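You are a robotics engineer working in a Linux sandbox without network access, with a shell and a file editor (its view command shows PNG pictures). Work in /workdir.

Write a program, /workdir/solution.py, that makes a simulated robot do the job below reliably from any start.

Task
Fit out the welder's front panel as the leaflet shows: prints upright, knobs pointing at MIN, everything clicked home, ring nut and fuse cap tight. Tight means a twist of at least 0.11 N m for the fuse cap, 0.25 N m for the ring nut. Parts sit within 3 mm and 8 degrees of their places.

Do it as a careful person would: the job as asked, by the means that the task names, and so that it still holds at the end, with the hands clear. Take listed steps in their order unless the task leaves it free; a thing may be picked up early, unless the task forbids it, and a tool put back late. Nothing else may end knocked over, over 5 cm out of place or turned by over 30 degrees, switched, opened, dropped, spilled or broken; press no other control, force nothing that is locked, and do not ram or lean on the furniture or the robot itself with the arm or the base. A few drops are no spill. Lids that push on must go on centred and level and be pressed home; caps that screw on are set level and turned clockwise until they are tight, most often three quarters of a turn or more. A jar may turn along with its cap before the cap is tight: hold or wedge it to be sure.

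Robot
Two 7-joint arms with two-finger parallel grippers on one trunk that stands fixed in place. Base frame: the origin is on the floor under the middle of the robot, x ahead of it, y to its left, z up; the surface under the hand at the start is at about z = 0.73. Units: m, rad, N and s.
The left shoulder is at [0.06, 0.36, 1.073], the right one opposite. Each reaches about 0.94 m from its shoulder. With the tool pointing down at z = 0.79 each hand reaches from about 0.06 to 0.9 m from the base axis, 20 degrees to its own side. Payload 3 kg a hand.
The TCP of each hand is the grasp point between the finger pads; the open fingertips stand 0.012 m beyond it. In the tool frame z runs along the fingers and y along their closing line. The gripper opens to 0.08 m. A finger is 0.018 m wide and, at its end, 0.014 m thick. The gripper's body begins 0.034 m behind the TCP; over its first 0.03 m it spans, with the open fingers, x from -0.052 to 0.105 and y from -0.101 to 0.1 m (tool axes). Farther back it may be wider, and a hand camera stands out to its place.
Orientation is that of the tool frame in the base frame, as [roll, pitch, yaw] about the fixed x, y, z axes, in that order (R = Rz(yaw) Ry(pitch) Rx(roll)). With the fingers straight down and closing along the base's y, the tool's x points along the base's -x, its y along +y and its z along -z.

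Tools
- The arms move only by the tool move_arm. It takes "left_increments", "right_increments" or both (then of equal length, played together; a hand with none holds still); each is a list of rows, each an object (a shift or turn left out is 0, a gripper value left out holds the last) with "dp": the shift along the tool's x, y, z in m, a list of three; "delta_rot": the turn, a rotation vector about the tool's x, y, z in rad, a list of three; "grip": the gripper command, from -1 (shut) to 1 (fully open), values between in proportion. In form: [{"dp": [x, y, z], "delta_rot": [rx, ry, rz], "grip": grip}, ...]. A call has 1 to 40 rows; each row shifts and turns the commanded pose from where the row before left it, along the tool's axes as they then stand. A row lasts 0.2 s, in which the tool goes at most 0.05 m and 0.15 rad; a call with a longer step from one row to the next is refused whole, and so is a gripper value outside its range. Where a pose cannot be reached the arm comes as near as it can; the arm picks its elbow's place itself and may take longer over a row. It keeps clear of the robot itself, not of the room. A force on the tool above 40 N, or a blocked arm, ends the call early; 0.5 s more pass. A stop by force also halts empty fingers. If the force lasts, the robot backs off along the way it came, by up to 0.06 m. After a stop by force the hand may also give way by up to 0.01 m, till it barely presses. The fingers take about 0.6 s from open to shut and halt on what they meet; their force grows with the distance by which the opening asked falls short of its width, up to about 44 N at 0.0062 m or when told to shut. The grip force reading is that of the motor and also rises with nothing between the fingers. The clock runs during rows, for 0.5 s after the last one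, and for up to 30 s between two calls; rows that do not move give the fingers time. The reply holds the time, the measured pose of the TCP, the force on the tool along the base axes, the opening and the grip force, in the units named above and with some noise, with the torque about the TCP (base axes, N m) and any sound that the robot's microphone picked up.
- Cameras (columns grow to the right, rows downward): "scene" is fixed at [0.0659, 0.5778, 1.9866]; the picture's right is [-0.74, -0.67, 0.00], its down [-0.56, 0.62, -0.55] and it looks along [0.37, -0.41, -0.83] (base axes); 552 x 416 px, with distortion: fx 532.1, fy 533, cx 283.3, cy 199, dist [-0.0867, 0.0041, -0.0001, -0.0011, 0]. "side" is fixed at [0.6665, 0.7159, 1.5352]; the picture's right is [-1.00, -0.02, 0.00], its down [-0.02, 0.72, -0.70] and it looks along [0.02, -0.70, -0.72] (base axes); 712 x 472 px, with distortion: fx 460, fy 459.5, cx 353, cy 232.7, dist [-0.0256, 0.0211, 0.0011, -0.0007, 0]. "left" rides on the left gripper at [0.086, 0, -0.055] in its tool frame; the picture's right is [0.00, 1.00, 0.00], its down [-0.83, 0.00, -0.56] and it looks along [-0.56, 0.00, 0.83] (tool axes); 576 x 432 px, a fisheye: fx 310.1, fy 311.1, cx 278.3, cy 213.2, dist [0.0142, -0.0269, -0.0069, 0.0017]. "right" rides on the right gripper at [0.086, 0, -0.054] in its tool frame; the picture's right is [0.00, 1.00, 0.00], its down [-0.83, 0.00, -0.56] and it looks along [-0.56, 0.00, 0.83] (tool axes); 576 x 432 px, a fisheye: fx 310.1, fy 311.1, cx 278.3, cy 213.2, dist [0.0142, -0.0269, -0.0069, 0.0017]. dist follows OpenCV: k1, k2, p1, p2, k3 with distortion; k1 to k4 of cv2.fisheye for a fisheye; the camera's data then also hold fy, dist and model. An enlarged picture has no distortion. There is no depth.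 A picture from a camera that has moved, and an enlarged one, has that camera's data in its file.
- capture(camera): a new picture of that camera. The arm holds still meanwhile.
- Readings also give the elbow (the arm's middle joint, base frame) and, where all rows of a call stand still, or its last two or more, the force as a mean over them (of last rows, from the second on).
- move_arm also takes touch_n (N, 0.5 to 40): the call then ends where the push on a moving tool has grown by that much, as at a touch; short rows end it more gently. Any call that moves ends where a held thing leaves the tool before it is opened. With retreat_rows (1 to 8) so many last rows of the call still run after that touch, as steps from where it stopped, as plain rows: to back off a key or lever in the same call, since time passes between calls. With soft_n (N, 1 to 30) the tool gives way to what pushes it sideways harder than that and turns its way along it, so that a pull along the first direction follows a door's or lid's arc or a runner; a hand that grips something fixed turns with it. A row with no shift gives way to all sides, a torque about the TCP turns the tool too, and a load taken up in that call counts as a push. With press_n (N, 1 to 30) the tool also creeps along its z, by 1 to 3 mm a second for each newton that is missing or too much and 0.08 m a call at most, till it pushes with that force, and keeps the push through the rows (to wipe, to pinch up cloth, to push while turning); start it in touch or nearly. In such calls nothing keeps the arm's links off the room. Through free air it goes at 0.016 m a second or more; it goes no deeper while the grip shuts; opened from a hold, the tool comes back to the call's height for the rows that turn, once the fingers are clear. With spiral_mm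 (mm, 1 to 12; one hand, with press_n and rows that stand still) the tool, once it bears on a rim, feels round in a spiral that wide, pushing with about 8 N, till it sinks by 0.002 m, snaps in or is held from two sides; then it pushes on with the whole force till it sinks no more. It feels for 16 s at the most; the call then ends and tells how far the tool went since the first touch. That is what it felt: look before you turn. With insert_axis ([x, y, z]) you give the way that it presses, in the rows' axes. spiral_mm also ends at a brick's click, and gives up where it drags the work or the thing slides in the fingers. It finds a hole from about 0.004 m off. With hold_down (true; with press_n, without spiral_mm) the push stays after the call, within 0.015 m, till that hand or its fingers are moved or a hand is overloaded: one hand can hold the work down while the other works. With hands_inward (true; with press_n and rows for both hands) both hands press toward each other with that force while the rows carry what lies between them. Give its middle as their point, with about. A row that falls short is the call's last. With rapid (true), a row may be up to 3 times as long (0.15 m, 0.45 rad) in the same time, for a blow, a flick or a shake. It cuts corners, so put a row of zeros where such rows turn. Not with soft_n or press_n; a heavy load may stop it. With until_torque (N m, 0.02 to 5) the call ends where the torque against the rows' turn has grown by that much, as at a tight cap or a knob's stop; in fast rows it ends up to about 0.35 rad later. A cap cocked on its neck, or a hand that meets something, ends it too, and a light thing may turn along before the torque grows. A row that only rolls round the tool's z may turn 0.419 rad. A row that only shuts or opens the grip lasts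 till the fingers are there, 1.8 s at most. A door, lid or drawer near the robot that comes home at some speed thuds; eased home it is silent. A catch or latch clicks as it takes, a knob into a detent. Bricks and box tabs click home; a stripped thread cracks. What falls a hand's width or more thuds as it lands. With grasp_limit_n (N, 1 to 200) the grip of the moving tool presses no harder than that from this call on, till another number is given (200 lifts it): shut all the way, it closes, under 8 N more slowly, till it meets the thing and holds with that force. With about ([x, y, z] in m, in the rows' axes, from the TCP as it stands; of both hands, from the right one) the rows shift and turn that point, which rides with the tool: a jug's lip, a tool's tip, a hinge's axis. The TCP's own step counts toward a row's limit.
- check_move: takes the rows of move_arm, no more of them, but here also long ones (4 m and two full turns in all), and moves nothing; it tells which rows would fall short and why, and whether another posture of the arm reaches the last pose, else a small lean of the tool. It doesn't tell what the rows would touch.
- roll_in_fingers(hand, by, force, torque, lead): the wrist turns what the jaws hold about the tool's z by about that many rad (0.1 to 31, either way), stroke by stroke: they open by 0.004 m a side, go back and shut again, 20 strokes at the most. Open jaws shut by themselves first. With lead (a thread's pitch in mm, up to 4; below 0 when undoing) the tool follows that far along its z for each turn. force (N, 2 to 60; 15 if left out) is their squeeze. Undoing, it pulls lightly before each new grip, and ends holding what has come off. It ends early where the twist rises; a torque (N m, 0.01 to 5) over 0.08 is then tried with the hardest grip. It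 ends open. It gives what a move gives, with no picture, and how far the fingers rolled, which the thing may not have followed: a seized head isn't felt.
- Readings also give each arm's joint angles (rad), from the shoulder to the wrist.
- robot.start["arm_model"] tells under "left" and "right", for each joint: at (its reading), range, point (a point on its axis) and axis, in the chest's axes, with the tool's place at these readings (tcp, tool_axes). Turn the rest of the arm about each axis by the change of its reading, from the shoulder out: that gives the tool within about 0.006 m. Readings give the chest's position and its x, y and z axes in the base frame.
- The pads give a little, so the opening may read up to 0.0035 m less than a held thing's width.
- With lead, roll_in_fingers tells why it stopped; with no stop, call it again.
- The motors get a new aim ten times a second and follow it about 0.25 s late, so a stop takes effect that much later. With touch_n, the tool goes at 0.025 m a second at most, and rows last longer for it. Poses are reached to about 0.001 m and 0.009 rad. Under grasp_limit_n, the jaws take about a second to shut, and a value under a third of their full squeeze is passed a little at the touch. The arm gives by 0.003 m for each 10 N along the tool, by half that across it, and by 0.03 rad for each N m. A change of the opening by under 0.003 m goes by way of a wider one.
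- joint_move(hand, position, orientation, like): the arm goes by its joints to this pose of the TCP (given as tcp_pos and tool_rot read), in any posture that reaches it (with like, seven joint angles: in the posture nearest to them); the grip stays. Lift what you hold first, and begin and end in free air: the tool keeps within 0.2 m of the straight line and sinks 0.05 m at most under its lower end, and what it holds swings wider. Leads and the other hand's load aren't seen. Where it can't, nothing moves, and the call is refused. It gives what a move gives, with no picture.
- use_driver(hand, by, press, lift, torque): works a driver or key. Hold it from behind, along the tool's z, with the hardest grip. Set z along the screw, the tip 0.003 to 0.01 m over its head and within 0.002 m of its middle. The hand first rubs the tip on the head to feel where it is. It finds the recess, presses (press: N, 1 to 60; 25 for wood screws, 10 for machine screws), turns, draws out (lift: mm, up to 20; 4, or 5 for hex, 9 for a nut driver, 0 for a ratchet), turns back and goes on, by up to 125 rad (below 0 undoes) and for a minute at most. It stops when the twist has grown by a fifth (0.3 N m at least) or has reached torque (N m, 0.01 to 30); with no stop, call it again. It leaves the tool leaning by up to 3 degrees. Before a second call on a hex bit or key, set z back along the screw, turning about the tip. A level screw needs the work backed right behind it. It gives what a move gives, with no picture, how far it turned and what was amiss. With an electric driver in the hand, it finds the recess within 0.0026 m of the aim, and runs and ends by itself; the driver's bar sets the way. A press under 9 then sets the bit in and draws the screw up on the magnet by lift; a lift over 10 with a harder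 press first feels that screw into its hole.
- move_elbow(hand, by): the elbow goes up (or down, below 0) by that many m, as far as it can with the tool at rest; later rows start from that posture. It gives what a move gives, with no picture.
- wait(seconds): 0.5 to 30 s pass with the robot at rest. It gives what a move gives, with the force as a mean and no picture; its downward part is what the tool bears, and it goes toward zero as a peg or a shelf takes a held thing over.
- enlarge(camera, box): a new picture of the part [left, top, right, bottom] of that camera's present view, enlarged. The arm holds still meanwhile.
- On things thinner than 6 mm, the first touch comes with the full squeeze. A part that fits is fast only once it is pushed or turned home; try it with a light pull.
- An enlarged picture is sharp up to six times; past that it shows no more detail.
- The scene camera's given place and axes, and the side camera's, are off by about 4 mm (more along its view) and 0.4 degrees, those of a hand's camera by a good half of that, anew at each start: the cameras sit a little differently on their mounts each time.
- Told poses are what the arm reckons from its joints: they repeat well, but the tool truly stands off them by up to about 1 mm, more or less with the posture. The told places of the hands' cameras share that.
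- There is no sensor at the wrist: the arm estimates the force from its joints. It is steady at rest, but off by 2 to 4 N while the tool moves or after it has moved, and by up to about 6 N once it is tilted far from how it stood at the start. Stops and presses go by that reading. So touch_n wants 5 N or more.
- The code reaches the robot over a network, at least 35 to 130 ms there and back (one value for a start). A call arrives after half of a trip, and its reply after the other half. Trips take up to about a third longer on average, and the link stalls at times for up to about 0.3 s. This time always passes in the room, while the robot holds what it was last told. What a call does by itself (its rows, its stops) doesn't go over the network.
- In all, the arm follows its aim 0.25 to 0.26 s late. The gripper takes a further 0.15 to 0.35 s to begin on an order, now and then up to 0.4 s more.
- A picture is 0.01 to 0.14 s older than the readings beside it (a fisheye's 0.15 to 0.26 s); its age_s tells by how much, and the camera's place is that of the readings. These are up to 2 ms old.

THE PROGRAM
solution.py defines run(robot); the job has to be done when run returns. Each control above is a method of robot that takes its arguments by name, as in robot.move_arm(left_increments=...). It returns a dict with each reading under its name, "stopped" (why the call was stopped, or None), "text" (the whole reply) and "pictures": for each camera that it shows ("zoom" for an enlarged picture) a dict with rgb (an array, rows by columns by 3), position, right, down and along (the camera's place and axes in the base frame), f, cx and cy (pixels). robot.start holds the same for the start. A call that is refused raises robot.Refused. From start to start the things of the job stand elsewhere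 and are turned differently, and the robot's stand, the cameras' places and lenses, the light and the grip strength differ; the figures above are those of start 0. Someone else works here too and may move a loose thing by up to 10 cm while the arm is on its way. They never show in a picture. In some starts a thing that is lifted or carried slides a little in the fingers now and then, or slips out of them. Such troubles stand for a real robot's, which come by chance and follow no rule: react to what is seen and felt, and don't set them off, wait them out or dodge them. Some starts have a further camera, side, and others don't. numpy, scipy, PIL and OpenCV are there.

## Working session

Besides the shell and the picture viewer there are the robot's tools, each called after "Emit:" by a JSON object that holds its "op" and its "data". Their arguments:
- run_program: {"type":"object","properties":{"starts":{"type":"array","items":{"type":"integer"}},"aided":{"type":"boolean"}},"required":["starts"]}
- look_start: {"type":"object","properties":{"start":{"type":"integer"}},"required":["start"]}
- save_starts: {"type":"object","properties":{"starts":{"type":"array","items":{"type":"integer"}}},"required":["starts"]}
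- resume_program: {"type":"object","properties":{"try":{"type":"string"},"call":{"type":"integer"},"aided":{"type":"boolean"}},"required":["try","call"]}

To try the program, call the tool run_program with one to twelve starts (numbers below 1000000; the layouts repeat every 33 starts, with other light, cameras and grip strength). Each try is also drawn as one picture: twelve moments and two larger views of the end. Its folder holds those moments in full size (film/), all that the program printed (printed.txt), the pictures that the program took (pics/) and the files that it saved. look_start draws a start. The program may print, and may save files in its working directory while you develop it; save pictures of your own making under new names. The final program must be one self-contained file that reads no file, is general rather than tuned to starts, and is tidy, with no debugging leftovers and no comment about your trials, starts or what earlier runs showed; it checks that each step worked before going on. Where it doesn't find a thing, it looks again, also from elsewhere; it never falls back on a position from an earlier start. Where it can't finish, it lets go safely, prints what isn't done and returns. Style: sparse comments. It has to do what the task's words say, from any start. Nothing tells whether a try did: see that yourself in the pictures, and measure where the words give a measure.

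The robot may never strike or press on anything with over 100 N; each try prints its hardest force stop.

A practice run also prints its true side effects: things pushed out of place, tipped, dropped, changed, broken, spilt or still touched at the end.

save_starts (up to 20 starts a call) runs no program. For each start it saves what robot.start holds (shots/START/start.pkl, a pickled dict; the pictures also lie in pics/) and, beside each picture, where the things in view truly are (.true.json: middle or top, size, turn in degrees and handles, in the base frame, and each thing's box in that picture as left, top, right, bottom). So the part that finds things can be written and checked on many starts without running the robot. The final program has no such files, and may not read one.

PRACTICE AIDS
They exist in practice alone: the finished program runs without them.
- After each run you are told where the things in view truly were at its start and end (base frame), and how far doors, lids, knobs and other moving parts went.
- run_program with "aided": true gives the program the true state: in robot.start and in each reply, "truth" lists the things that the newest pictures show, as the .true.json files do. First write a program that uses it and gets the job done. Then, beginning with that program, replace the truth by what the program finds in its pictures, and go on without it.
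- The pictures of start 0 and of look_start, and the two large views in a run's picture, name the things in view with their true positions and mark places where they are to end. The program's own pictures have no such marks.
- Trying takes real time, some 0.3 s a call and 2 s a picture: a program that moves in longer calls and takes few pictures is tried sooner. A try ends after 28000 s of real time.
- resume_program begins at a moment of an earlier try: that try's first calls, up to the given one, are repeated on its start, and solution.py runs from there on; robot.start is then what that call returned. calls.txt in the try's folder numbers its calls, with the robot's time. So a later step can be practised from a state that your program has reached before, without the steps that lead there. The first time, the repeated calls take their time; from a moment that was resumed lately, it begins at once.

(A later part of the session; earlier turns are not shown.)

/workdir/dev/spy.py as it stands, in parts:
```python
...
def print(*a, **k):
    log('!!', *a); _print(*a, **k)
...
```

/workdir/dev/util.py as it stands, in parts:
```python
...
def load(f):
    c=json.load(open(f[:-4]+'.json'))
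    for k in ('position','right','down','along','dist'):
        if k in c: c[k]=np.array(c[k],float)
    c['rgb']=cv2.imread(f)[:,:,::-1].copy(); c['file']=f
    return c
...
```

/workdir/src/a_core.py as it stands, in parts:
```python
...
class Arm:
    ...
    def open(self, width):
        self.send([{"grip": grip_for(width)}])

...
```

```bash
cd /workdir; ls runs/031_start267/pics | grep -c png; ls runs/031_start267/pics | grep zoom | grep png | tail -40 | tr '\n' ' '
```

```text
91
256_zoom.png 260_zoom.png 263_zoom.png 285_zoom.png 288_zoom.png 291_zoom.png 320_zoom.png 324_zoom.png 329_zoom.png 348_zoom.png 350_zoom.png 352_zoom.png 361_zoom.png 365_zoom.png 390_zoom.png 393_zoom.png 395_zoom.png 398_zoom.png 401_zoom.png 403_zoom.png 406_zoom.png 409_zoom.png 433_zoom.png 435_zoom.png 438_zoom.png 441_zoom.png 469_zoom.png 471_zoom.png 474_zoom.png 491_zoom.png 494_zoom.png 497_zoom.png 516_zoom.png 518_zoom.png 521_zoom.png 538_zoom.png 540_zoom.png 542_zoom.png 545_zoom.png 559_zoom.png 
```

```bash
cd /workdir; cat > /tmp/capyaw.py <<'E'
import pickle,glob,re,sys
for d in sorted(glob.glob('/workdir/runs/02[3-9]_*')+glob.glob('/workdir/runs/030_*')):
    try: D=pickle.load(open(d+'/data.pkl','rb'))
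    except Exception as e: continue
    L=open(d+'/log.txt').read().split('\n')
    m=[l for l in L if 'mounted fuse cap' in l]
    if not m: continue
    n=int(m[-1].split()[0][1:])
    ys=[p['truth']['fuse cap']['yaw'] for p in D['pics'] if p['n']>n and 'fuse cap' in p['truth']]
    ih=[l for l in L if 'in hand fuse cap' in l]
    i=L.index(ih[-1]) if ih else 0
    rolls=[l.split()[2][:6] for l in L[i:] if ' roll ' in l]
    print(d[-12:], ys[-1:] , ih[-1].split('cap')[1] if ih else '', rolls)
E
python3 /tmp/capyaw.py; grep -n "thread\|dial" src/f_plan.py src/e_find.py src/d_parts.py
```

```text
023_start101 [-93.0]  [[-0.451 -1.197 0.9999], tilt, 0, yaw, -97] ['12.01', '6.702']
023_start104 [-87.0]  [[0.4998 0.0239 0.9997], tilt, 1, yaw, -96] ['12.01', '6.789']
023_start105 [-95.0]  [[-1.226 -0.7072 -0.2], tilt, 1, yaw, -97] ['12.01', '6.702']
023_start110 [-92.0]  [[-0.7959 -0.845 0.1999], tilt, 0, yaw, -97] ['12.01', '5.969']
023_start118 [-86.0]  [[-1.165 -0.3259 -0.6001], tilt, 0, yaw, -96] ['12.01', '6.789']
023_start122 [-93.0]  [[-0.8 -1.5 0.8], tilt, 1, yaw, -97] ['12.01', '5.986']
023_start123 [-97.0]  [[0.3407 0.7196 -0.4001], tilt, 2, yaw, -97] ['12.01', '6.545']
023_start125 [-90.0]  [[-1.4 -1.4 -0.4], tilt, 0, yaw, -97] ['12.01', '5.969']
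023_start126 [-85.0]  [[-1.189 -0.5996 0.2], tilt, 0, yaw, -95] ['12.01', '6.615']
023_start128 [-92.0]  [[0.0112 -0.6255 -0.1003], tilt, 2, yaw, -97] ['12.01', '6.51']
023_start131 [-90.0]  [[0.2 -1.3 -0.2], tilt, 0, yaw, -97] ['12.01', '6.877']
/023_start99 [-87.0]  [[0.3161 0.156 -0.5004], tilt, 1, yaw, -97] ['12.01', '6.632']
025_start135 [-85.0]  [[1.3 0.2 0.5], tilt, 1, yaw, -97] ['12.01', '6.824']
025_start140 [-85.0]  [[-0.3 -1.4 0.1], tilt, 1, yaw, -96] ['12.01', '5.794']
025_start143 [-88.0]  [[0.7 -2.4 -0.2], tilt, 0, yaw, -96] ['12.01', '5.969']
025_start144 [-90.0]  [[-0.1702 -0.3697 0.9999], tilt, 1, yaw, -97] ['12.01', '6.72']
025_start157 [-89.0]  [[-1.103 -0.4943 0.2], tilt, 1, yaw, -97] ['12.01', '6.789']
025_start158 [-82.0]  [[0.3898 -0.8752 0.8], tilt, 2, yaw, -94] ['12.01', '5.969']
025_start160 [-94.0]  [[0.6188 -0.6303 -0.0001], tilt, 1, yaw, -97] ['12.01', '6.336']
025_start162 [-90.0]  [[-1.6 0.7 -1.4], tilt, 2, yaw, -97] ['12.01', '6.667']
025_start163 [-96.0]  [[-0.3378 -0.7958 0.4998], tilt, 0, yaw, -97] ['12.01', '6.336']
025_start164 [-87.0]  [[-0.1708 0.5874 0.9], tilt, 0, yaw, -96] ['12.01', '6.65']
027_start165 [-96.0]  [[-0.0 -1.4 0.9], tilt, 0, yaw, -96] ['12.01', '6.72']
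027_start166 [-95.0]  [[-0.1 -1.4 1.3], tilt, 0, yaw, -97] ['12.01', '6.144']
027_start167 [-91.0]  [[-0.1 1.4 0.7], tilt, 0, yaw, -96] ['12.01', '6.144']
027_start168 [-90.0]  [[-0.1565 -0.684 0.4998], tilt, 0, yaw, -97] ['12.01', '6.144']
027_start169 [-91.0]  [[0.3392 -1 -0.6001], tilt, 0, yaw, -97] ['12.01', '5.986']
027_start172 [-85.0]  [[0.1028 -1.068 -0.7], tilt, 1, yaw, -96] ['12.01', '6.318']
027_start173 [-87.0]  [[-0.6281 -1.131 1.1], tilt, 0, yaw, -96] ['12.01', '6.702']
027_start177 [-87.0]  [[-0.8 -1.3 0.3], tilt, 0, yaw, -96] ['12.01', '6.161']
027_start182 [-87.0]  [[-0.4303 -0.8273 0.1997], tilt, 1, yaw, -97] ['12.01', '5.969']
027_start197 [-89.0]  [[-0.3 -1.1 1.4], tilt, 0, yaw, -97] ['12.01', '6.877']
029_start208 [-84.0]  [[1.112 -0.0761 -0.2], tilt, 0, yaw, -96] ['12.01', '6.981']
029_start211 [-96.0]  [[-1.055 -0.5121 0.1998], tilt, 0, yaw, -96] ['12.01', '6.528']
029_start212 [-89.0]  [[-0.1306 0.4304 0.5999], tilt, 0, yaw, -96] ['12.01', '6.877']
029_start213 [-91.0]  [[0.5 -1.4 0.4], tilt, 1, yaw, -96] ['12.01', '5.969']
029_start214 [-85.0]  [[0.1893 -0.3362 1.2], tilt, 0, yaw, -97] ['12.01', '6.807']
029_start216 [-96.0]  [[-0.3247 -0.2257 0.9999], tilt, 0, yaw, -97] ['12.01', '6.161']
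029_start218 [-112.0]  [[-0.1354 0.6513 0.6998], tilt, 0, yaw, -97] ['12.01', '6.877']
029_start219 [-86.0]  [[0.0744 0.208 0.1], tilt, 0, yaw, -97] ['12.01', '6.842']
029_start220 [-98.0]  [[-0.2571 -0.8052 -0.3001], tilt, 1, yaw, -98] ['12.01', '6.72']
030_start231 [-90.0]  [[-0.5345 -0.8664 0.2997], tilt, 2, yaw, -98] ['12.01', '6.615']
030_start233 [-91.0]  [[0.1 -1.4 0.5], tilt, 0, yaw, -97] ['12.01', '6.161']
030_start236 [-86.0]  [[-1.4 -1.1 1.4], tilt, 1, yaw, -96] ['12.01', '6.912']
030_start237 [-91.0]  [[0.349 0.0032 0.0999], tilt, 1, yaw, -97] ['12.01', '6.702']
030_start242 [-106.0]  [[0.4 1.0 1.4], tilt, 1, yaw, -97] ['12.01', '7.313']
030_start250 [-84.0]  [[-0.9345 -0.274 -0.3001], tilt, 1, yaw, -97] ['12.01', '6.807']
030_start254 [-88.0]  [[-0.5 -2.1 -0.2], tilt, 1, yaw, -96] ['12.01', '6.702']
030_start255 [-91.0]  [[-0.8816 -0.2609 1.2], tilt, 0, yaw, -97] ['12.01', '6.545']
030_start257 [-85.0]  [[-0.7275 -0.9359 0.3999], tilt, 1, yaw, -92] ['12.01', '6.161']
030_start258 [-88.0]  [[-0.556 -0.2219 0.7999], tilt, 1, yaw, -97] ['12.01', '6.615']
src/f_plan.py:37:            radial = unit(forearm - along * (forearm * along).sum(-1, keepdims=True))
src/f_plan.py:38:            rolls.append(np.arctan2(-(radial * poses[:, :3, 1]).sum(-1), -(radial * poses[:, :3, 0]).sum(-1)))
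src/f_plan.py:39:            wrist = flange - 0.088 * radial
src/f_plan.py:144:        for pitch in [0] if part.thread else range(-50, 51, 10):
src/f_plan.py:153:        if part.thread:
src/d_parts.py:51:        self.dial = turned and not square
src/d_parts.py:152:    def __init__(self, name, shape, hole, seat, entry, tip, clicks=False, thread=None):
src/d_parts.py:155:        thread: its lead (mm), how far it screws down (mm) and the twist to give it (N m)."""
src/d_parts.py:156:        self.name, self.shape, self.clicks, self.thread = name, shape, clicks, thread
src/d_parts.py:184:        Part("ring nut", NUT, (32, -60), 8.3, 24, 8, thread=(2, 5.3, 0.35)),
src/d_parts.py:186:        Part("fuse cap", fuse_cap(), (104, -56), 4.5, 19, 10, thread=(1, 3, 0.16)),
src/d_parts.py:398:    if "ink" in shape.materials and shape.dial:
```

```bash
cd /workdir; for r in 029_start218 030_start242 029_start220 030_start250 029_start208 029_start219; do echo == $r; grep -A8 "in hand fuse cap" runs/$r/log.txt | cut -c1-200; done; sed -n 380,427p src/d_parts.py; sed -n 135,175p src/f_plan.py
```

```text
== 029_start218
#415 in hand fuse cap [[-0.1354 0.6513 0.6998], tilt, 0, yaw, -97]
#417 insert None [-0.0931 0.2872 -0.5086]  22.2 [-7.6, 0.2, 12.2] 
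#420 roll 12.01 None None [0.654 -0.2247 0.79]
#421 roll 6.877 the twist at the wrist rose to the torque asked for None [0.6542 -0.2243 0.789]
#423 mounted fuse cap
#427 inspect plus terminal right 2 [plus terminal:65/61/w1439 e0.5,-0.3]
#428 plan plus terminal right final 0.3 pitch 0 at [0.0 0.0 31.0] w 31 open 43 rel 43 goal [0.6436 -0.0727 0.7535] tilt 0
#430 last look 90/90/w1388 e0.5,-0.3 bare 0.00 there 0.89 alone [0.2571 0.3635 0]
#436 grip 31.2 of 31.1 [0.3, 0.6, -1]
== 030_start242
#400 in hand fuse cap [[0.4 1.0 1.4], tilt, 1, yaw, -97]
#404 insert None [0.9 -0.1 1.5]  22.1 [-3.2, -3.5, 11.7] 
#408 roll 12.01 None None [0.6038 -0.0739 0.795]
#409 roll 7.313 the twist at the wrist rose to the torque asked for None [0.6039 -0.0738 0.7933]
#411 mounted fuse cap
#413   . joint_move right [-0.17, -0.45, 0.14, 2.19, 0.06, 1.39, -0.06]
#418 inspect plus terminal left 2 [plus terminal:74/70/w2122 e-0.5,0.0]
#419 plan plus terminal left final 0.3 pitch 0 at [0.0 0.0 31.0] w 31 open 43 rel 43 goal [0.5928 0.0775 0.7538] tilt 0
#421 last look 90/90/w1429 e-0.5,0.0 bare 0.00 there 0.91 alone [-0.0643 -0.3696 0]
== 029_start220
#555 in hand fuse cap [[-0.2571 -0.8052 -0.3001], tilt, 1, yaw, -98]
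#557 insert None [0.4736 0.4791 0.4971]  21.6 [-5.7, 0.7, 11.1] 
#560 roll 12.01 None None [0.7042 -0.175 0.7902]
#561 roll 6.72 the twist at the wrist rose to the torque asked for None [0.7039 -0.1746 0.7897]
#563 mounted fuse cap
#565   . joint_move right [-0.17, -0.45, 0.14, 2.19, 0.06, 1.39, -0.05]
#569 inspect plus terminal left 2 [plus terminal:79/79/w2794 e1.8,1.2]
#570 plan plus terminal left final 0.3 pitch 0 at [0.0 0.0 31.0] w 31 open 43 rel 43 goal [0.6953 -0.0208 0.7535] tilt 0
#572 last look 90/92/w1426 e1.8,1.2 bare 0.00 there 0.91 alone [-0.1595 0.116 0]
== 030_start250
#458 in hand fuse cap [[-0.9345 -0.274 -0.3001], tilt, 1, yaw, -97]
#462 insert None [0.6455 0.2274 0.0707]  22.0 [-1.4, -1.1, 10.8] 
#466 roll 12.01 None None [0.654 -0.2741 0.7955]
#467 roll 6.807 the twist at the wrist rose to the torque asked for None [0.654 -0.2739 0.795]
#469 mounted fuse cap
#471   . joint_move right [-0.16, -0.45, 0.13, 2.19, 0.06, 1.39, -0.05]
#475 inspect plus terminal left 2 [plus terminal:90/90/w3657 e1.1,-0.3]
#476 plan plus terminal left final 0.3 pitch 0 at [0.0 0.0 31.0] w 31 open 43 rel 43 goal [0.6454 -0.1216 0.7535] tilt 0
#478 last look 91/92/w1478 e1.1,-0.3 bare 0.00 there 0.92 alone [0.0735 -0.0567 0]
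== 029_start208
#419 in hand fuse cap [[1.112 -0.0761 -0.2], tilt, 0, yaw, -96]
#423 insert None [-0.4003 -0.0077 1.138]  21.8 [-6.8, -1, 11.6] 
#426 roll 12.01 None None [0.6038 -0.2232 0.789]
#427 roll 6.981 the twist at the wrist rose to the torque asked for None [0.604 -0.2231 0.7864]
#429 mounted fuse cap
#431   . joint_move right [-0.16, -0.45, 0.13, 2.19, 0.06, 1.39, -0.05]
#435 inspect plus terminal left 2 [plus terminal:75/74/w2332 e1.0,-0.1]
#436 plan plus terminal left final 0.4 pitch 0 at [0.0 0.0 31.0] w 31 open 43 rel 43 goal [0.5951 -0.0719 0.7535] tilt 0
#438 last look 90/90/w1402 e1.0,-0.1 bare 0.00 there 0.91 alone [0.282 -0.2586 0]
== 029_start219
#411 in hand fuse cap [[0.0744 0.208 0.1], tilt, 0, yaw, -97]
#415 insert None [0.382 -0.1379 0.0432]  22.1 [-2.1, -0.5, 12.8] 
#418 roll 12.01 None None [0.6539 -0.1239 0.7898]
#419 roll 6.842 the twist at the wrist rose to the torque asked for None [0.654 -0.124 0.7898]
#421 mounted fuse cap
#425 inspect plus terminal right 2 [plus terminal:91/92/w3867 e-0.5,-0.3]
#426 plan plus terminal right final 0.4 pitch 0 at [0.0 0.0 31.0] w 31 open 43 rel 43 goal [0.6437 0.0277 0.7535] tilt 0
#428 last look 87/86/w1220 e-0.5,-0.3 bare 0.00 there 0.89 alone [-0.079 0.8895 0]
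#433 grip 31.0 of 31.1 [0.5, -1.8, -1.7]
        result = minimize(cost, simplex[0], method="Nelder-Mead", options=options)
        if result.fun < cost(simplex[0]):
            pose = nudged(shape, pose, result.x @ freedoms)
    return pose


def freedoms_of(shape, pose, upright):
    spin = [np.r_[0, 0, 0, pose[:3, 2]]] if shape.turned else []
    if upright:
        return [*np.eye(6)[:2], *spin]
    return [*np.eye(6)[:3], np.r_[0, 0, 0, pose[:3, 0]], np.r_[0, 0, 0, pose[:3, 1]], *spin]


def best_spin(patches, shape, pose):
    if not shape.turned:
        return pose
    spins = (0, math.pi) if shape.square else np.arange(0, 360, 6) * DEG
    poses = [pose @ frame(rotation=yawed(angle)) for angle in spins]
    if "ink" in shape.materials and shape.dial:
        return max(poses, key=lambda spun: sum(patch.ink_score(shape, spun)[0] for patch in patches))
    return max(poses, key=lambda spun: total_score(patches, shape, spun))


def attitudes(shape, lying):
    """Rotations in which the shape may rest, for a first search."""
    if not lying:
        return [yawed(a * DEG) for a in range(0, 360, 15 if shape.square else 360)]
    spins = (0, 90, 180, 270) if shape.square else (0,)
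    tilts = (20, 82) if shape.square else (25, 55, 80, 105, 130, 155)
    leaning = [yawed(a * DEG) @ turn([t * DEG, 0, 0]) @ yawed(s * DEG)
               for a in range(0, 360, 24) for t in tilts for s in spins]
    return leaning + [r @ DOWN for r in attitudes(shape, False)]


def resting(shape, rotation, xy, floor):
    lowest = (shape.hull @ rotation[2]).min()
    return frame(np.r_[xy - (rotation @ shape.middle)[:2], floor - lowest], rotation)


def search(patches, shape, xy, floor, lying, span=10 * MM):
    """Resting poses near xy, the likeliest first. The patches lie on one level plane."""
    cell = patches[0].cell
    cells, found = round(span / cell), []
    for rotation in attitudes(shape, lying):
        pose = resting(shape, rotation, xy, floor)
        _, score, _, place = cv2.minMaxLoc(sum(p.scores_around(shape, pose, cells) for p in patches))
        found.append((score, shifted(pose, np.r_[(np.array(place) - cells) * cell, 0])))
    return [pose for _, pose in sorted(found, key=lambda f: -f[0])]
        widths[inside] = np.maximum(widths[inside], np.ptp(body @ yawed(azimuth)[:, 1]))
    return levels, widths


def mounting_plans(part, room, panels):
    """Ways to take an upright part straight to its place."""
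    holds, widths, pitches = [], [], []
    for azimuth in azimuths(part.shape):
        width = np.interp(part.tip + 2 * MM, *width_profile(part.shape, azimuth))
        for pitch in [0] if part.thread else range(-50, 51, 10):
            rotation = yawed(azimuth) @ turn([0, pitch * DEG, 0]) @ DOWN
            holds.append(frame((0, 0, part.tip - (PAD @ rotation[2]).min()), rotation))
            widths.append(width)
            pitches.append(pitch)
    holds, widths, pitches = np.array(holds), np.array(widths), np.array(pitches)
    plans = []
    for hand in HANDS:
        places = part.target(panels[hand]) @ holds
        if part.thread:
            places = places @ frame(rotation=yawed(THREAD_SLACK))
        taking, openings = room.fit(hand, part.pose @ holds, widths, 0.2 * MM)
        setting, releases = room.fit(hand, places, widths, 0.2 * MM)
        for i in np.flatnonzero(np.isfinite(taking)):
            j = i if part.shape.turned else np.where(pitches == pitches[i], setting, np.inf).argmin()
            if np.isfinite(setting[j]) and pitches[j] == pitches[i]:
                cost = taking[i] + setting[j] + (pitches[i] / 18) ** 2 + widths[i] / 0.1
                # A pad on a knob's raised pointer would turn the knob.
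                cost += 3 * ("knob" in part.name and abs(holds[i][:3, 1] @ TO_MIN[:, 0]) > 0.7)
                plans.append(Plan(cost, hand, holds[i], widths[i], openings[i], places[j] @ inverse(holds[i]),
                                  releases[j], True))
    return plans


def fuse_plans(part, room, panels):
    """Ways to take a fuse that lies on its side aslant by one end, and to start it into its holder."""
    axis, plans = part.pose[:3, 2], []
    aside = unit(np.cross(axis, (0, 0, 1)))
    for hand, end, flip, pitch in itertools.product(HANDS, (1, -1), (0, math.pi), np.array([40, 45, 50]) * DEG):
        upward = np.column_stack([np.cross(aside, axis), end * aside, end * axis])
        lying = frame(part.middle - upward @ FUSE.middle, upward)
        rotation = turn([0, pitch, 0]) @ DOWN @ yawed(flip)
```

```bash
cd /workdir; for b in 016 017 018 019 020 021 022 023 025 027 029 030 031; do n=$(ls -d runs/${b}_* 2>/dev/null | wc -l); h=$(grep -l "def drop\|class Dropper\|HARNESS" runs/${b}_*/solution.py 2>/dev/null | wc -l); echo "$b n=$n harness=$h: $(cat runs/${b}_*/printed.txt 2>/dev/null | grep slipped | sed 's/the //;s/ slipped.*//' | sort | uniq -c | tr -s ' ' | tr '\n' ',')"; done; cat dev/x2.py; cat dev/drops.py | head -40
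```

```text
016 n=12 harness=0:  1 plus terminal, 1 power rocker, 1 ring nut, 1 volt meter,
017 n=1 harness=0: 
018 n=1 harness=0: 
019 n=1 harness=0: 
020 n=0 harness=0: 
021 n=1 harness=0: 
022 n=1 harness=0: 
023 n=12 harness=0:  1 speed knob,
025 n=12 harness=0:  6 amp meter, 5 fuse, 5 fuse cap, 4 gas rocker, 5 insulating bush, 4 minus terminal, 5 overheat lens, 4 plus terminal, 4 power rocker, 7 ready lens, 3 ring nut, 1 speed knob, 2 torch connector, 3 volt meter, 2 voltage knob,
027 n=10 harness=0:  4 amp meter, 7 fuse, 3 fuse cap, 2 gas rocker, 5 insulating bush, 6 minus terminal, 3 overheat lens, 4 plus terminal, 3 power rocker, 4 ready lens, 5 ring nut, 3 torch connector, 4 volt meter, 3 voltage knob,
029 n=10 harness=0:  1 insulating bush, 1 minus terminal, 1 overheat lens, 1 ready lens, 1 ring nut, 1 torch connector,
030 n=10 harness=0:  3 minus terminal, 1 power rocker, 1 speed knob, 2 torch connector, 1 voltage knob,
031 n=10 harness=0:  1 gas rocker, 1 power rocker, 1 speed knob, 1 volt meter,

# ---- forced drops
DROP_P = 0.25
_carry = Job.carry
def _rng(self):
    if not hasattr(self, 'rng'):
        self.rng = np.random.default_rng(int(self.robot.start['pictures']['scene']['rgb'].sum()) + DROP_SEED); self.dropped = set()
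    return self.rng
def carry(self, arm, part, goal):
    _rng(self)
    if part.name not in self.dropped:
        self.dropped.add(part.name)
        if self.rng.random() < DROP_P * (3.2 if part.shape is FUSE else 1.6 if part.shape.colour == 'black' else 1):
            path = path_through(arm.name, [arm.pose, *self.route(arm.name, arm.pose, goal, self.room())], 0.04)
            k = int(self.rng.integers(1, len(path)))
            over = [i for i, p in enumerate(path[:-1]) if i and self.bench.height(p[:3, 3], self.bench.panel)]
            if over and self.rng.random() < 0.6: k = max(int(self.rng.choice(over)) - 1, 1)
            if k > 2: arm.move(*path[1:k - 1], leeway=(self.bench.left if arm.name == 'left' else -self.bench.right) - 0.105)
            rows = Arm.rows([arm.pose] + path[max(k - 1, 1):k + 2]) or [{}]
            rows[0]['grip'] = grip_for(arm.opening + 0.014)
            arm.send(rows); arm.rest(); arm.shut(200)
            log('DROP', part.name, arm.pose[:3, 3])
            self.check_held(arm, part)
    return _carry(self, arm, part, goal)
Job.carry = carry
_mount = Job.mount
def mount(self, arm, part, plan):
    if part is self.connector and not hasattr(self, 'twisted'):
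        self.twisted = _rng(self).random() < 0.3
        if self.twisted:
            log('TWIST'); plan.goal = plan.goal @ frame(rotation=yawed(-14 * DEG)); self.is_straight = lambda *a: True
            try: return _mount(self, arm, part, plan)
            finally: del self.is_straight
    return _mount(self, arm, part, plan)
Job.mount = mount
DROP_SEED = 0
# drops.py 'run glob' [all]: each slip, where the part came to rest and how it went on
import sys,re,glob,pickle,numpy as np
tot=ok=0
for d in sorted(glob.glob('/workdir/runs/'+sys.argv[1]+'*')):
    try: D=pickle.load(open(d+'/data.pkl','rb'))
    except Exception: continue
    L=open(d+'/log.txt').read().splitlines(); P=D['panel']; fl=D['bench']
    ev=[(int(l.split()[0][1:]),l.split(' ',1)[1]) for l in L if l[0]=='#' and ' ' in l]
    for i,(n,l) in enumerate(ev):
        m=re.match(r'!! the (.*) slipped',l)
        if not m: continue
        name=m[1]; tn='panel fuse' if name=='fuse' else name
        rest=[x for x in ev[i+1:] if x[1] in (f'mounted {name}',f'!! not done: the {name}') or x[1].startswith(f'!! the {name} slipped')]
        end=rest[0] if rest else (9999,'?')
        ts=[p['truth'][tn] for p in D['pics'] if p['n']>n and tn in p['truth']]
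        t=ts[0] if ts else None; where=''
        if t:
            c=np.array(t['centre']); loc=(np.linalg.inv(P)@np.r_[c,1])[:3]*1000; cell=tuple(np.clip(np.round((c[:2]-(.2,-.9))/.002).astype(int),0,(499,849)))
            where=('panel' if fl['panel'][cell] else 'jig' if fl['jig'][cell] else 'board' if fl['boards'][cell] else 'mat')+f" {t['centre']} T{t['tilt']} loc {loc.round()[:2]}"
        tr=[x[1][3:].replace('the '+name,'').strip() for x in ev[i+1:] if x[0]<=end[0] and x[1].startswith('!!') and x!=end]
        good='mounted' in end[1] or 'slipped' in end[1]; tot+=1; ok+=good
        if not good or tr or len(sys.argv)>2: print(d[-12:],f'#{n}-{end[0]}',name,'OK ' if good else 'BAD',where,tr)
print(ok,'of',tot)
```

```bash
cd /workdir; cat src/e_find.py
```

```text
# ---------------------------------------------------------------- finding the parts

LOOK_MARGIN = 0.022


def standing_out(views, bench, region):
    """For each cell, how surely something stands there on the mat, a board or the panel."""
    ground = BENCH.points(0)[..., :2]
    reached = np.min([np.linalg.norm(ground - SHOULDER[name][:2], axis=-1) for name in HANDS], 0) < 0.95
    cells = np.argwhere(region & reached & (np.abs(ground[..., 1]) < 0.68) & bench.inside & ~bench.taken)
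    where = tuple(cells.T)
    cluttered = grown(bench.foreign, 6 * MM) | grown(bench.jig, 3 * MM) & grown(~bench.panel, 8 * MM)
    kinds = np.where(cluttered, 2, bench.panel)[where]
    sure = np.zeros(BENCH.shape, np.float32)
    levels = np.array([9, 17, 25]) * MM
    total, weights = np.zeros((3, len(cells))), np.full((3, len(cells)), 0.1)
    for view in views:
        mat = likeness(view.tones, MAT, 0.12)
        board = likeness(view.tones, BOARD, 0.06) * (view.tones[..., 0] > -0.3)
        panel = np.maximum(likeness(view.tones, PANEL_FACE, 0.2), likeness(view.tones, (0, *NEUTRAL), 0.2))
        odd = 1 - np.minimum(2 * np.dstack([np.maximum(mat, board), panel]), 1)
        changes = view.changes()
        odd = np.dstack([odd[..., 0], np.maximum(odd[..., 1], changes), changes])
        for i, level in enumerate(levels):
            points = BENCH.at(cells, level)
            points[:, 2] += bench.floor[where]
            rays = view.position - points
            steep = rays[:, 2] / np.linalg.norm(rays, axis=1)
            near = np.flatnonzero(steep > 0.65)
            columns, rows = np.round(view.project(points[near])).astype(int).T
            inside = (columns >= 0) & (columns < odd.shape[1]) & (rows >= 0) & (rows < odd.shape[0])
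            near, rows, columns = near[inside], rows[inside], columns[inside]
            weight = steep[near] ** 4 * view.valid[rows, columns] * bench.in_sight(points[near], view.position)
            total[i, near] += weight * odd[rows, columns, kinds[near]]
            weights[i, near] += weight
    sure[where] = (total / weights).max(0)
    return sure


def sites_of(sure):
    """The middles of the things that stand out, the largest first."""
    solid_cells = opened(ndimage.binary_fill_holes(sure > 0.62), 6 * MM)
    depth = cv2.GaussianBlur(cv2.distanceTransform(np.uint8(solid_cells), cv2.DIST_L2, 5), (0, 0), 1)
    peaks = np.argwhere((depth == cv2.dilate(depth, disc_kernel(18 * MM))) & (depth > 1.0))
    sites = []
    for cell in sorted(peaks, key=lambda c: -depth[tuple(c)]):
        if all(np.linalg.norm(cell - other) > 1.2 * depth[tuple(other)] + 4 for other in sites):
            sites.append(cell)
    return [BENCH.at(cell, 0)[:2] for cell in sites[:45]]


def best_views(views, point, bench, count):
    """Views that show the point well, from different sides."""
    ring = point + disc(0.03, 0, 8)
    worth = {}
    for view in views:
        ray = view.position - point
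        shown = (view.resample(view.valid, ring[None])[1][0] & bench.in_sight(ring, view.position)).mean()
        if shown > 0.3:
            worth[view] = shown * ray[2] ** 2 / np.linalg.norm(ray) ** 4
    chosen = []
    while worth and len(chosen) < count:
        chosen.append(max(worth, key=worth.get))
        del worth[chosen[-1]]
    return chosen


def is_pocket(views, xy, bench):
    """Whether the dark patch there has one outline on a board's top from all sides."""
    points = Grid((xy[0] - 0.032, xy[0] + 0.032), (xy[1] - 0.032, xy[1] + 0.032), MM).points(BOARD_Z)
    board, blobs = ndimage.binary_erosion(bench.height(points, bench.boards), iterations=2, border_value=1), []
    for view in views:
        level, seen = view.resample(view.tones[..., 0], points)
        labels, _ = ndimage.label((level < 0.15) & seen & board)
        middle = labels[24:40, 24:40]
        blobs.append(labels == np.bincount(middle[middle > 0], minlength=2)[1:].argmax() + 1)
    common = np.all(blobs, 0).sum()
    return len(views) > 2 and 0.6 * np.any(blobs, 0).sum() < common < 1800


class Guess:
    """A part in a pose, and how well some views bear that out."""

    def __init__(self, part, shape, pose, patches=None):
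        self.part, self.shape, self.pose = part, shape, pose
        self.middle = apply(pose, shape.middle)
        self.views, self.credit = None, 8 if part.shape is FUSE else 1
        self.score, self.agreement, self.colour = 400, 0.6, 0.6
        if patches:
            self.score, self.agreement = total_score(patches, shape, pose), agreement(patches, shape, pose)
            score, area = np.mean([patch.colour_score(shape, pose) for patch in patches], 0)
            self.colour = self.agreement if shape.colour == "black" else (score + 4) / (area + 12)
        self.coloured = shape.colour not in ("black", "grey", "steel", "glint") and self.colour > 0.5
        self.upright = tilt_of(pose) < 0.01

    @property
    def worth(self):
        colour = max(self.colour, 0.3 if self.views else 0.01)
        return max(self.score, 1) * max(self.agreement, 0.01) * colour * self.credit * (1.5 if self.upright else 1)

    def overlaps(self, other):
        return np.linalg.norm((self.middle - other.middle)[:2]) < 0.42 * (self.shape.radius + other.shape.radius)


def shows_colour(patches, shape, span=0.022):
    """Whether there is any of the shape's most telling material near the patches' middle."""
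    half, span = patches[0].half, round(span / patches[0].cell)
    middle = slice(half - span, half + span)
    return max(np.maximum(p.evidence(shape.colour)[middle, middle], 0).sum() for p in patches) > 15


def upright_guesses(part, patches, xy, bench, span=10 * MM):
    guesses = []
    around = bench.height(xy + disc(0.02, 0, 8)[:, :2])
    for floor in (TABLE_Z, BOARD_Z, PANEL_Z):
        if np.abs(around - floor).min() > 8 * MM:
            continue
        for shape in {part.shape, part.head if floor == BOARD_Z else part.shape} - {FUSE}:
            pose = best_spin(patches, shape, search(patches, shape, xy, floor, False, span)[0])
            if agreement(patches, shape, pose) > 0.1:
                pose = refine(patches, shape, pose, freedoms_of(shape, pose, True), [1.5 * MM])
                guesses.append(Guess(part, shape, pose, patches))
    return guesses


def lying_guesses(part, patches, xy, bench, tries=1, span=10 * MM):
    shape, floor = part.shape, float(np.percentile(bench.height(xy + disc(0.012, 0, 7)[:, :2]), 30))
    starts = []
    for pose in search(patches, shape, xy, floor, True, span):
        if len(starts) < tries and all(np.trace(pose[:3, :3].T @ other[:3, :3]) < 2.5 for other in starts):
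            starts.append(pose)
    return [free_guess(part, patches, pose, [2 * MM]) for pose in starts]


def propped(guess, bench):
    """Whether anything next to the part could hold it up aslant."""
    lowest = apply(guess.pose, guess.shape.hull)[:, 2].min()
    ring = guess.middle + np.vstack([disc(2 * guess.shape.radius * share, 0) for share in (0.5, 0.85, 1.2)])
    return bench.height(ring).max() > lowest + 3.5 * MM or np.ptp(bench.height(ring[:20])) > 3 * MM


def can_rest(guess, bench):
    """Whether a pose that is not upright is one in which a part can lie."""
    tilt = tilt_of(guess.pose) / DEG
    return tilt > 6 and (60 < tilt < 120 or tilt > 168 or propped(guess, bench))


def free_guess(part, patches, pose, fine):
    shape = part.shape

    def sunk(trial):
        return 3 * (max(TABLE_Z - apply(trial, shape.hull)[:, 2].min(), 0) / MM) ** 2

    for step in fine:
        pose = best_spin(patches, shape, pose)
        pose = refine(patches, shape, pose, freedoms_of(shape, pose, False), [step], sunk)
    return Guess(part, shape, pose, patches)


def plausible(guess, bench):
    """Only a part that has been in trouble can lie on the panel, and then not on what is mounted there."""
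    part = guess.part
    if part.mounted or not bench.height(guess.middle, bench.panel):
        return not part.mounted
    in_place = np.linalg.norm((part.target(bench.pose)[:3, 3] - guess.middle)[:2]) < 0.012
    return in_place or part.troubles and not bench.height(guess.middle, bench.taken)


def share_out(guesses):
    """One guess for each part, no two in one place, that explain the most together."""
    places = []
    for guess in sorted((g for g in guesses if g.agreement > 0.15), key=lambda g: -g.worth):
        place = next((place for first, place in places if guess.overlaps(first)), None)
        if place is None:
            places.append((guess, place := {}))
        place.setdefault(guess.part, guess)
    parts = list(dict.fromkeys(part for _, place in places for part in place))
    gains = [[math.log1p(place[part].worth / 5) if part in place else 0 for _, place in places] for part in parts]
    pairs = zip(*linear_sum_assignment(np.reshape(gains, (len(parts), len(places))), maximize=True))
    return {parts[i]: places[j][1][parts[i]] for i, j in pairs if parts[i] in places[j][1]}


def guess_places(parts, views, bench, region):
    """Guesses where the parts are, from wide views."""
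    sites, guesses = [], []
    for xy in sites_of(standing_out(views, bench, region)):
        point = np.r_[xy, bench.height(xy) + 14 * MM]
        best = best_views(views, point, bench, 4)
        if best:
            patches = [Patch(view, frame(point), 0.055, 1.25 * MM, bench) for view in best]
            pocket = bench.height(xy, bench.boards) and is_pocket(best, xy, bench)
            guesses += [guess for part in parts if shows_colour(patches, part.shape)
                        for guess in upright_guesses(part, patches, xy, bench) if guess.coloured or not pocket]
            sites += [] if pocket else [(xy, patches)]
    sure = [guess for guess in share_out(guesses).values() if guess.agreement > 0.4 and guess.colour > 0.5]
    sites = [site for site in sites
             if not any(g.coloured and np.linalg.norm(g.middle[:2] - site[0]) < g.shape.radius for g in sure)]
    for part in [part for part in parts if part not in [guess.part for guess in sure]]:
        for coloured in (True, False):
            found = [guess for xy, patches in sites if shows_colour(patches, part.shape) == coloured
                     for guess in lying_guesses(part, patches, xy, bench) if tilt_of(guess.pose) > 6 * DEG]
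            guesses += found
            if any(guess.agreement > 0.5 and guess.coloured for guess in found):
                break
    return guesses


def comb_jig(part, views, bench):
    """Guesses from all over the panel and its jig, where dark parts do not stand out."""
    guesses = []
    for point in apply(bench.pose, corners(np.arange(-3, 4) * 0.05, np.arange(-2, 3) * 0.05, (0.012,))):
        patches = [Patch(view, frame(point), 0.08, 1.25 * MM, bench) for view in views]
        guesses += upright_guesses(part, patches, point[:2], bench, 0.03)
        guesses += lying_guesses(part, patches, point[:2], bench, span=0.03)
    return guesses


def fine_patches(parts, views, point, bench):
    radii = [part.shape.radius for part in parts]
    cell = 0.25 * MM if min(radii) < 0.0165 else 0.45 * MM
    return [Patch(view, frame(point), max(radii) + LOOK_MARGIN, cell, bench) for view in views]


def fuse_in_board(part, views, xy, bench):
    """The likeliest places round xy of a fuse that stands in a board's hole."""
    patches = [Patch(view, frame(np.r_[xy, BOARD_Z + 6 * MM]), 0.135, 0.4 * MM) for view in views]
    span, pose, guesses = patches[0].half - 55, resting(FUSE_IN_HOLE, np.eye(3), xy, BOARD_Z), []
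    places = np.dstack(np.indices((2 * span + 1,) * 2)[::-1] - span) * patches[0].cell + xy
    scores = sum(patch.scores_around(FUSE_IN_HOLE, pose, span) for patch in patches)
    bare = [cv2.blur(likeness(p.tones, BOARD, 0.12) * (p.tones[..., 0] > 0), (55, 55)) for p in patches]
    scores[(np.median(bare, 0)[55:-55, 55:-55] < 0.5) | ~bench.height(places, bench.boards)] = -np.inf
    while len(guesses) < 3 and np.isfinite(scores.max()):
        place = places[np.unravel_index(scores.argmax(), scores.shape)]
        found = shifted(pose, np.r_[place - xy, 0])
        fine = fine_patches([part], views, apply(found, FUSE_IN_HOLE.middle), bench)
        guesses.append(upright_guess(part, FUSE_IN_HOLE, fine, found))
        scores[np.linalg.norm(places - place, axis=-1) < 0.018] = -np.inf
    return guesses


def glinting_points(views, xy, reach, bench, count):
    """Points over the bench at which all the views show a glint."""
    grid = Grid((xy[0] - reach, xy[0] + reach), (xy[1] - reach, xy[1] + reach), 1.5 * MM)
    levels = TABLE_Z + np.arange(3, 76, 2) * MM
    maps = []
    for view in views:
        cell = np.linalg.norm(view.position - np.r_[xy, BOARD_Z]) / view.focal[0]
        maps.append(cv2.GaussianBlur(np.clip(glints(view.tones, cell), 0, 4), (0, 0), 1.5 * MM / cell))
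    shown = [[np.prod(view.resample(spots, grid.points(z)), 0) for view, spots in zip(views, maps)] for z in levels]
    over = levels[:, None, None] - bench.height(grid.points(0))
    shown = np.sqrt(shown).mean(1) * (over > -4 * MM) * (over < 0.036)
    peaks = np.argwhere((shown == ndimage.maximum_filter(shown, 7)) & (shown > 0.5))
    return [grid.at(peak[1:], levels[peak[0]]) for peak in sorted(peaks, key=lambda p: -shown[tuple(p)])[:count]]


def loose_fuse(part, views, xy, reach, bench):
    """The likeliest poses round xy of a fuse that lies, leans or stands free, found from one of its caps."""
    rotations = [yawed(a) @ turn([tilt * DEG, 0, 0]) for tilt in range(0, 91, 15)
                 for a in np.linspace(0, 2 * math.pi, 1 + int(30 * math.sin(tilt * DEG)), endpoint=False)]
    rough, guesses = [], []
    for point in glinting_points(views, xy, reach, bench, round(300 * reach)):
        patches = [Patch(view, frame(point), 0.065, 0.7 * MM, bench) for view in views]
        poses = [frame(point - 0.03 * rotation[:, 2], rotation) for rotation in rotations]
        poses.sort(key=lambda pose: -total_score(patches, FUSE, pose) * (pose[2, 3] > TABLE_Z - 3 * MM))
        guess = max((free_guess(part, patches, pose, [2 * MM]) for pose in poses[:1 if reach > 0.1 else 4]),
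                    key=lambda guess: guess.score)
        # An edge of the jig looks like a rod too, but it goes on past the ends.
        beyond = [total_score(patches, FUSE, guess.pose @ frame((0, 0, step))) for step in (-0.027, 0.027)]
        rough.append((guess, np.clip(1.15 - max(beyond) / max(guess.score, 1), 0, 1)))
    for guess, share in sorted(rough, key=lambda entry: -entry[0].score * entry[1])[:3]:
        fine = fine_patches([part], views, guess.middle, bench)
        guess = free_guess(part, fine, guess.pose, (1.5 * MM, 0.6 * MM))
        guess.score *= share
        guess.agreement = guess.colour = guess.score / 200 - 0.25
        guesses.append(guess)
    return guesses


def in_place_guess(part, patches, bench):
    """The best pose of the part on its way into its own place."""
    shape, target = FUSE_IN_HOLDER if part.shape is FUSE else part.head, part.target(bench.pose)
    poses = [best_spin(patches, shape, raised(target, height)) for height in np.linspace(0, part.entry - part.seat, 6)]
    pose = max(poses, key=lambda pose: total_score(patches, shape, pose))
    pose = refine(patches, shape, pose, [np.eye(6)[2], *freedoms_of(shape, pose, True)], [1.5 * MM, 0.6 * MM],
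                  lambda trial: 20 * max(np.abs(trial - pose)[:3, 3].max() / MM - 3, 0) ** 2)
    return Guess(part, shape, pose, patches)


def close_guesses(parts, views, xy, bench, hints):
    """The best poses near xy for each of the parts, from enlarged views."""
    plane = frame(np.r_[xy, np.median(bench.height(xy + disc(0.012, 0, 7)[:, :2])) + 14 * MM])
    reach = max(part.shape.radius for part in parts) + LOOK_MARGIN + 0.01
    cell = 0.4 * MM if parts[0].shape is FUSE else MM
    coarse = [Patch(view, plane, reach, cell, bench) for view in views]
    fine = fine_patches(parts, views, plane[:3, 3], bench)
    guesses = [leaning_instead(upright_guess(part, rough.shape, fine, rough.pose), fine, bench)
               for part in parts for rough in upright_guesses(part, coarse, xy, bench)]
    guesses += [in_place_guess(part, fine, bench) for part in parts
                if np.linalg.norm(part.target(bench.pose)[:2, 3] - xy) < 0.015]
    best = max(guesses, key=lambda guess: guess.score, default=None)
    plain = best and (best.coloured and min(best.agreement, best.colour) > 0.55 and not parts[0].troubles
                      or best.shape is FUSE_IN_HOLE and best.agreement > 0.3)
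    for part in [] if plain else parts:
        if part.shape is FUSE:
            guesses += loose_fuse(part, views, xy, 0.035, bench)
            continue
        rough = lying_guesses(part, coarse, xy, bench, 4)
        rough += [free_guess(part, coarse, pose, [2 * MM]) for pose in hints.get(part, [])]
        rough.sort(key=lambda guess: -guess.score * (1 if can_rest(guess, bench) else 0.8))
        found = [free_guess(part, fine, guess.pose, (1.5 * MM, 0.6 * MM)) for guess in rough[:2]]
        guesses += [guess for guess in found if tilt_of(guess.pose) > 6 * DEG]
    guesses = [guess for guess in guesses if guess.agreement > (0.16 if guess.coloured else 0.3)
               and np.linalg.norm(guess.middle[:2] - xy) < 0.025]
    for guess in guesses:
        guess.views = views
        guess.credit *= 3 * (guess.score / max(other.score for other in guesses)) ** 6
        guess.credit *= 1 if guess.upright or guess.shape is FUSE or can_rest(guess, bench) else 0.5
        if "ink" in guess.shape.materials:
            score, area = np.mean([patch.ink_score(guess.shape, guess.pose) for patch in fine], 0)
            guess.credit *= np.clip((score + 2) / (area + 2), 0.25, 1)
    return guesses


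def upright_guess(part, shape, patches, pose):
    pose = best_spin(patches, shape, pose)
    return Guess(part, shape, refine(patches, shape, pose, freedoms_of(shape, pose, True), [0.7 * MM]), patches)


def leaning_instead(guess, patches, bench):
    """The guess, or a better one in which the part leans or hangs on an edge next to it."""
    shape = guess.shape
    if shape is not guess.part.shape or not propped(guess, bench):
        return guess
    others = [free_guess(guess.part, patches, raised(guess.pose, lift), (2 * MM, 0.7 * MM)) for lift in (0, 6 * MM)]
    other = max(others, key=lambda other: other.score)
    if tilt_of(other.pose) < 6 * DEG:
        if other.middle[2] - guess.middle[2] < 3 * MM:
            return guess
        pose = frame(other.middle - shape.middle, yawed(lean_and_yaw(other.pose[:3, :3])[1]))
        other = upright_guess(guess.part, shape, patches, pose)
    return other if other.score > 1.04 * guess.score else guess


def print_turn(shape, pose, views, most=45):
    """How far the print on top of an upright round part is turned from the pose, within so many degrees."""
    marks = [(name, points * MM) for name, points in shape.parts[-1][2]
             if name in ("white", "ink", "black") and not np.ptp(points[:, 2])]
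    grid, angles = Grid((-0.015, 0.015), (-0.015, 0.015), 0.2 * MM), np.arange(-most, most + 1) * DEG
    points = grid.points(marks[0][1][0, 2])
    radii = np.linalg.norm(points[..., :2], axis=-1)

    def detail(image):
        return cv2.GaussianBlur(image, (0, 0), 1) - cv2.GaussianBlur(image, (0, 0), 6)

    images, scores = [], []
    for view in views:
        logs = np.log(view.rgb + np.float32(10))
        image, seen = view.resample(-logs.max(2) if marks[0][0] == "black" else logs.min(2), apply(pose, points))
        images.append(detail(image) * seen * (radii < 12.5 * MM))
    for angle in angles:
        drawn = np.zeros(grid.shape, np.float32)
        for _, outline in marks:
            grid.fill(drawn, outline @ yawed(angle).T, 1)
        drawn = (detail(drawn) * (radii < 10.5 * MM))[15:-15, 15:-15]
        scores.append(sum(cv2.matchTemplate(image, drawn, cv2.TM_CCORR).max() for image in images)
                      / np.square(drawn).sum())
    return angles[ndimage.gaussian_filter1d(scores, 2, mode="nearest").argmax()]
```

```bash
cd /workdir; python3 dev/drops.py 027 all | grep -E " fuse (OK|BAD)|BAD|of [0-9]+$" | cut -c1-260; python3 dev/drops.py 025 all | grep -E " fuse (OK|BAD)|BAD|of [0-9]+$" | cut -c1-260; python3 dev/drops.py 029 all | cut -c1-200;  python3 dev/drops.py 030 all | cut -c1-200
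```

```text
027_start165 #551-917 fuse BAD panel [0.609, -0.2, 0.786] T0 loc [130. -52.] ['there is no way to take', 'has moved', 'there is no way to take', 'there is no way to take', 'there is no way to take']
027_start166 #685-783 fuse BAD panel [0.633, -0.14, 0.773] T90 loc [120. -27.] ['there is no way to take', 'there is no way to take', 'there is no way to take', 'there is no way to take', 'there is no way to take']
027_start167 #548-962 ring nut BAD mat [0.562, -0.3, 0.741] T180 loc [ 229. -149.] ['has moved', 'has turned the connector', 'has turned the connector', 'has turned the connector', 'has turned the connector']
027_start167 #995-1075 fuse BAD board [0.638, -0.334, 0.75] T0 loc [264. -73.] ['is not seated', 'there is no way to take', 'there is no way to take', 'there is no way to take', 'there is no way to take']
027_start167 #1149-1447 minus terminal BAD mat [0.509, -0.007, 0.744] T74 loc [ -64. -201.] []
027_start167 #1467-1505 voltage knob BAD panel [0.707, 0.049, 0.784] T101 loc [-119.   -3.] ['there is no way to take', 'there is no way to take', 'there is no way to take', 'there is no way to take', 'there is no way to take']
027_start168 #86-208 volt meter BAD panel [0.736, -0.045, 0.782] T180 loc [-25.  76.] ['is not to be found']
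027_start169 #906-966 fuse BAD panel [0.617, -0.111, 0.773] T90 loc [ 91. -92.] ['there is no way to take', 'there is no way to take', 'there is no way to take', 'there is no way to take', 'there is no way to take']
027_start173 #435-526 fuse OK  mat [0.587, -0.246, 0.733] T90 loc [176. -73.] ['the fingers missed']
027_start173 #666-779 voltage knob BAD panel [0.634, -0.008, 0.779] T180 loc [-62. -26.] ['there is no way to take', 'there is no way to take', 'there is no way to take', 'there is no way to take', 'there is no way to take']
027_start177 #766-842 fuse OK  mat [0.595, -0.244, 0.733] T90 loc [175. -66.] []
027_start197 #127-252 amp meter BAD panel [0.709, 0.07, 0.782] T180 loc [-40.  49.] ['is not to be found']
027_start197 #627-697 fuse OK  mat [0.595, -0.133, 0.746] T0 loc [163. -65.] ['has moved']
46 of 56
025_start135 #548-777 fuse BAD mat [0.598, -0.239, 0.746] T0 loc [169. -62.] ['is not to be found']
025_start140 #428-428 ready lens BAD mat [0.41, -0.02, 0.738] T80 loc [ -50. -250.] []
025_start140 #704-869 fuse BAD board [0.536, -0.343, 0.764] T28 loc [ 273. -124.] ['is not to be found']
025_start144 #115-170 amp meter BAD panel [0.7, -0.03, 0.784] T81 loc [-40.  41.] ['is not to be found']
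025_start144 #293-553 overheat lens BAD panel [0.619, -0.135, 0.785] T0 loc [ 65. -40.] []
025_start144 #567-632 insulating bush BAD mat [0.451, -0.175, 0.741] T180 loc [ 105. -208.] ['has moved', 'has moved', 'the fingers missed', 'the fingers missed', 'has moved']
025_start157 #388-437 insulating bush BAD mat [0.528, -0.468, 0.741] T180 loc [ 298. -233.] ['has moved', 'has moved', 'the fingers missed', 'has moved']
025_start157 #727-934 minus terminal BAD mat [0.488, 0.07, 0.745] T180 loc [-240. -272.] []
025_start158 #200-481 ready lens BAD mat [0.461, -0.121, 0.738] T80 loc [ 150. -199.] []
025_start160 #635-963 fuse BAD jig [0.651, -0.172, 0.754] T11 loc [152. -59.] ['has moved', 'is not to be found']
025_start162 #361-444 overheat lens BAD panel [0.676, -0.138, 0.778] T80 loc [68. 16.] ['is not to be found']
025_start162 #590-761 fuse BAD board [0.577, -0.265, 0.77] T0 loc [195. -83.] ['is not to be found']
025_start163 #587-847 minus terminal BAD mat [0.387, 0.054, 0.745] T180 loc [-125. -273.] []
025_start164 #667-817 ring nut BAD mat [0.473, -0.007, 0.741] T180 loc [  37. -188.] ['does not get tight', 'does not get tight', 'does not get tight']
025_start164 #860-1092 fuse BAD board [0.571, -0.201, 0.757] T90 loc [231. -91.] ['there is no way to take']
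43 of 58
029_start207 #241-363 insulating bush OK  mat [0.856, -0.346, 0.741] T180 loc [277. 195.] []
029_start207 #809-937 minus terminal BAD mat [0.521, -0.016, 0.744] T72 loc [ -54. -139.] ['is not to be found']
029_start213 #249-307 overheat lens OK  mat [0.439, 0.003, 0.738] T80 loc [ -23. -270.] []
029_start220 #253-313 ready lens OK  mat [0.448, 0.006, 0.738] T80 loc [ -76. -312.] []
029_start220 #385-426 torch connector OK  mat [0.622, -0.3, 0.748] T0 loc [ 230. -139.] []
029_start220 #444-493 ring nut OK  mat [0.561, 0.089, 0.741] T0 loc [-159. -199.] []
5 of 6
030_start236 #472-506 minus terminal OK  mat [0.846, 0.108, 0.745] T0 loc [-278.  187.] []
030_start250 #557-638 voltage knob OK  mat [0.553, 0.015, 0.739] T180 loc [-185. -157.] []
030_start254 #173-213 power rocker OK  mat [0.485, 0.329, 0.745] T0 loc [-349. -173.] []
030_start254 #586-637 speed knob OK  panel [0.644, -0.002, 0.781] T6 loc [-18. -15.] []
030_start255 #344-396 torch connector OK  mat [0.447, -0.005, 0.748] T0 loc [ -15. -263.] []
030_start257 #288-403 torch connector OK  mat [0.43, -0.229, 0.748] T110 loc [ 259. -231.] []
030_start257 #577-647 minus terminal OK  mat [0.418, 0.272, 0.745] T180 loc [-242. -241.] []
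030_start257 #647-752 minus terminal OK  mat [0.457, 0.231, 0.744] T74 loc [-201. -202.] []
8 of 8
```

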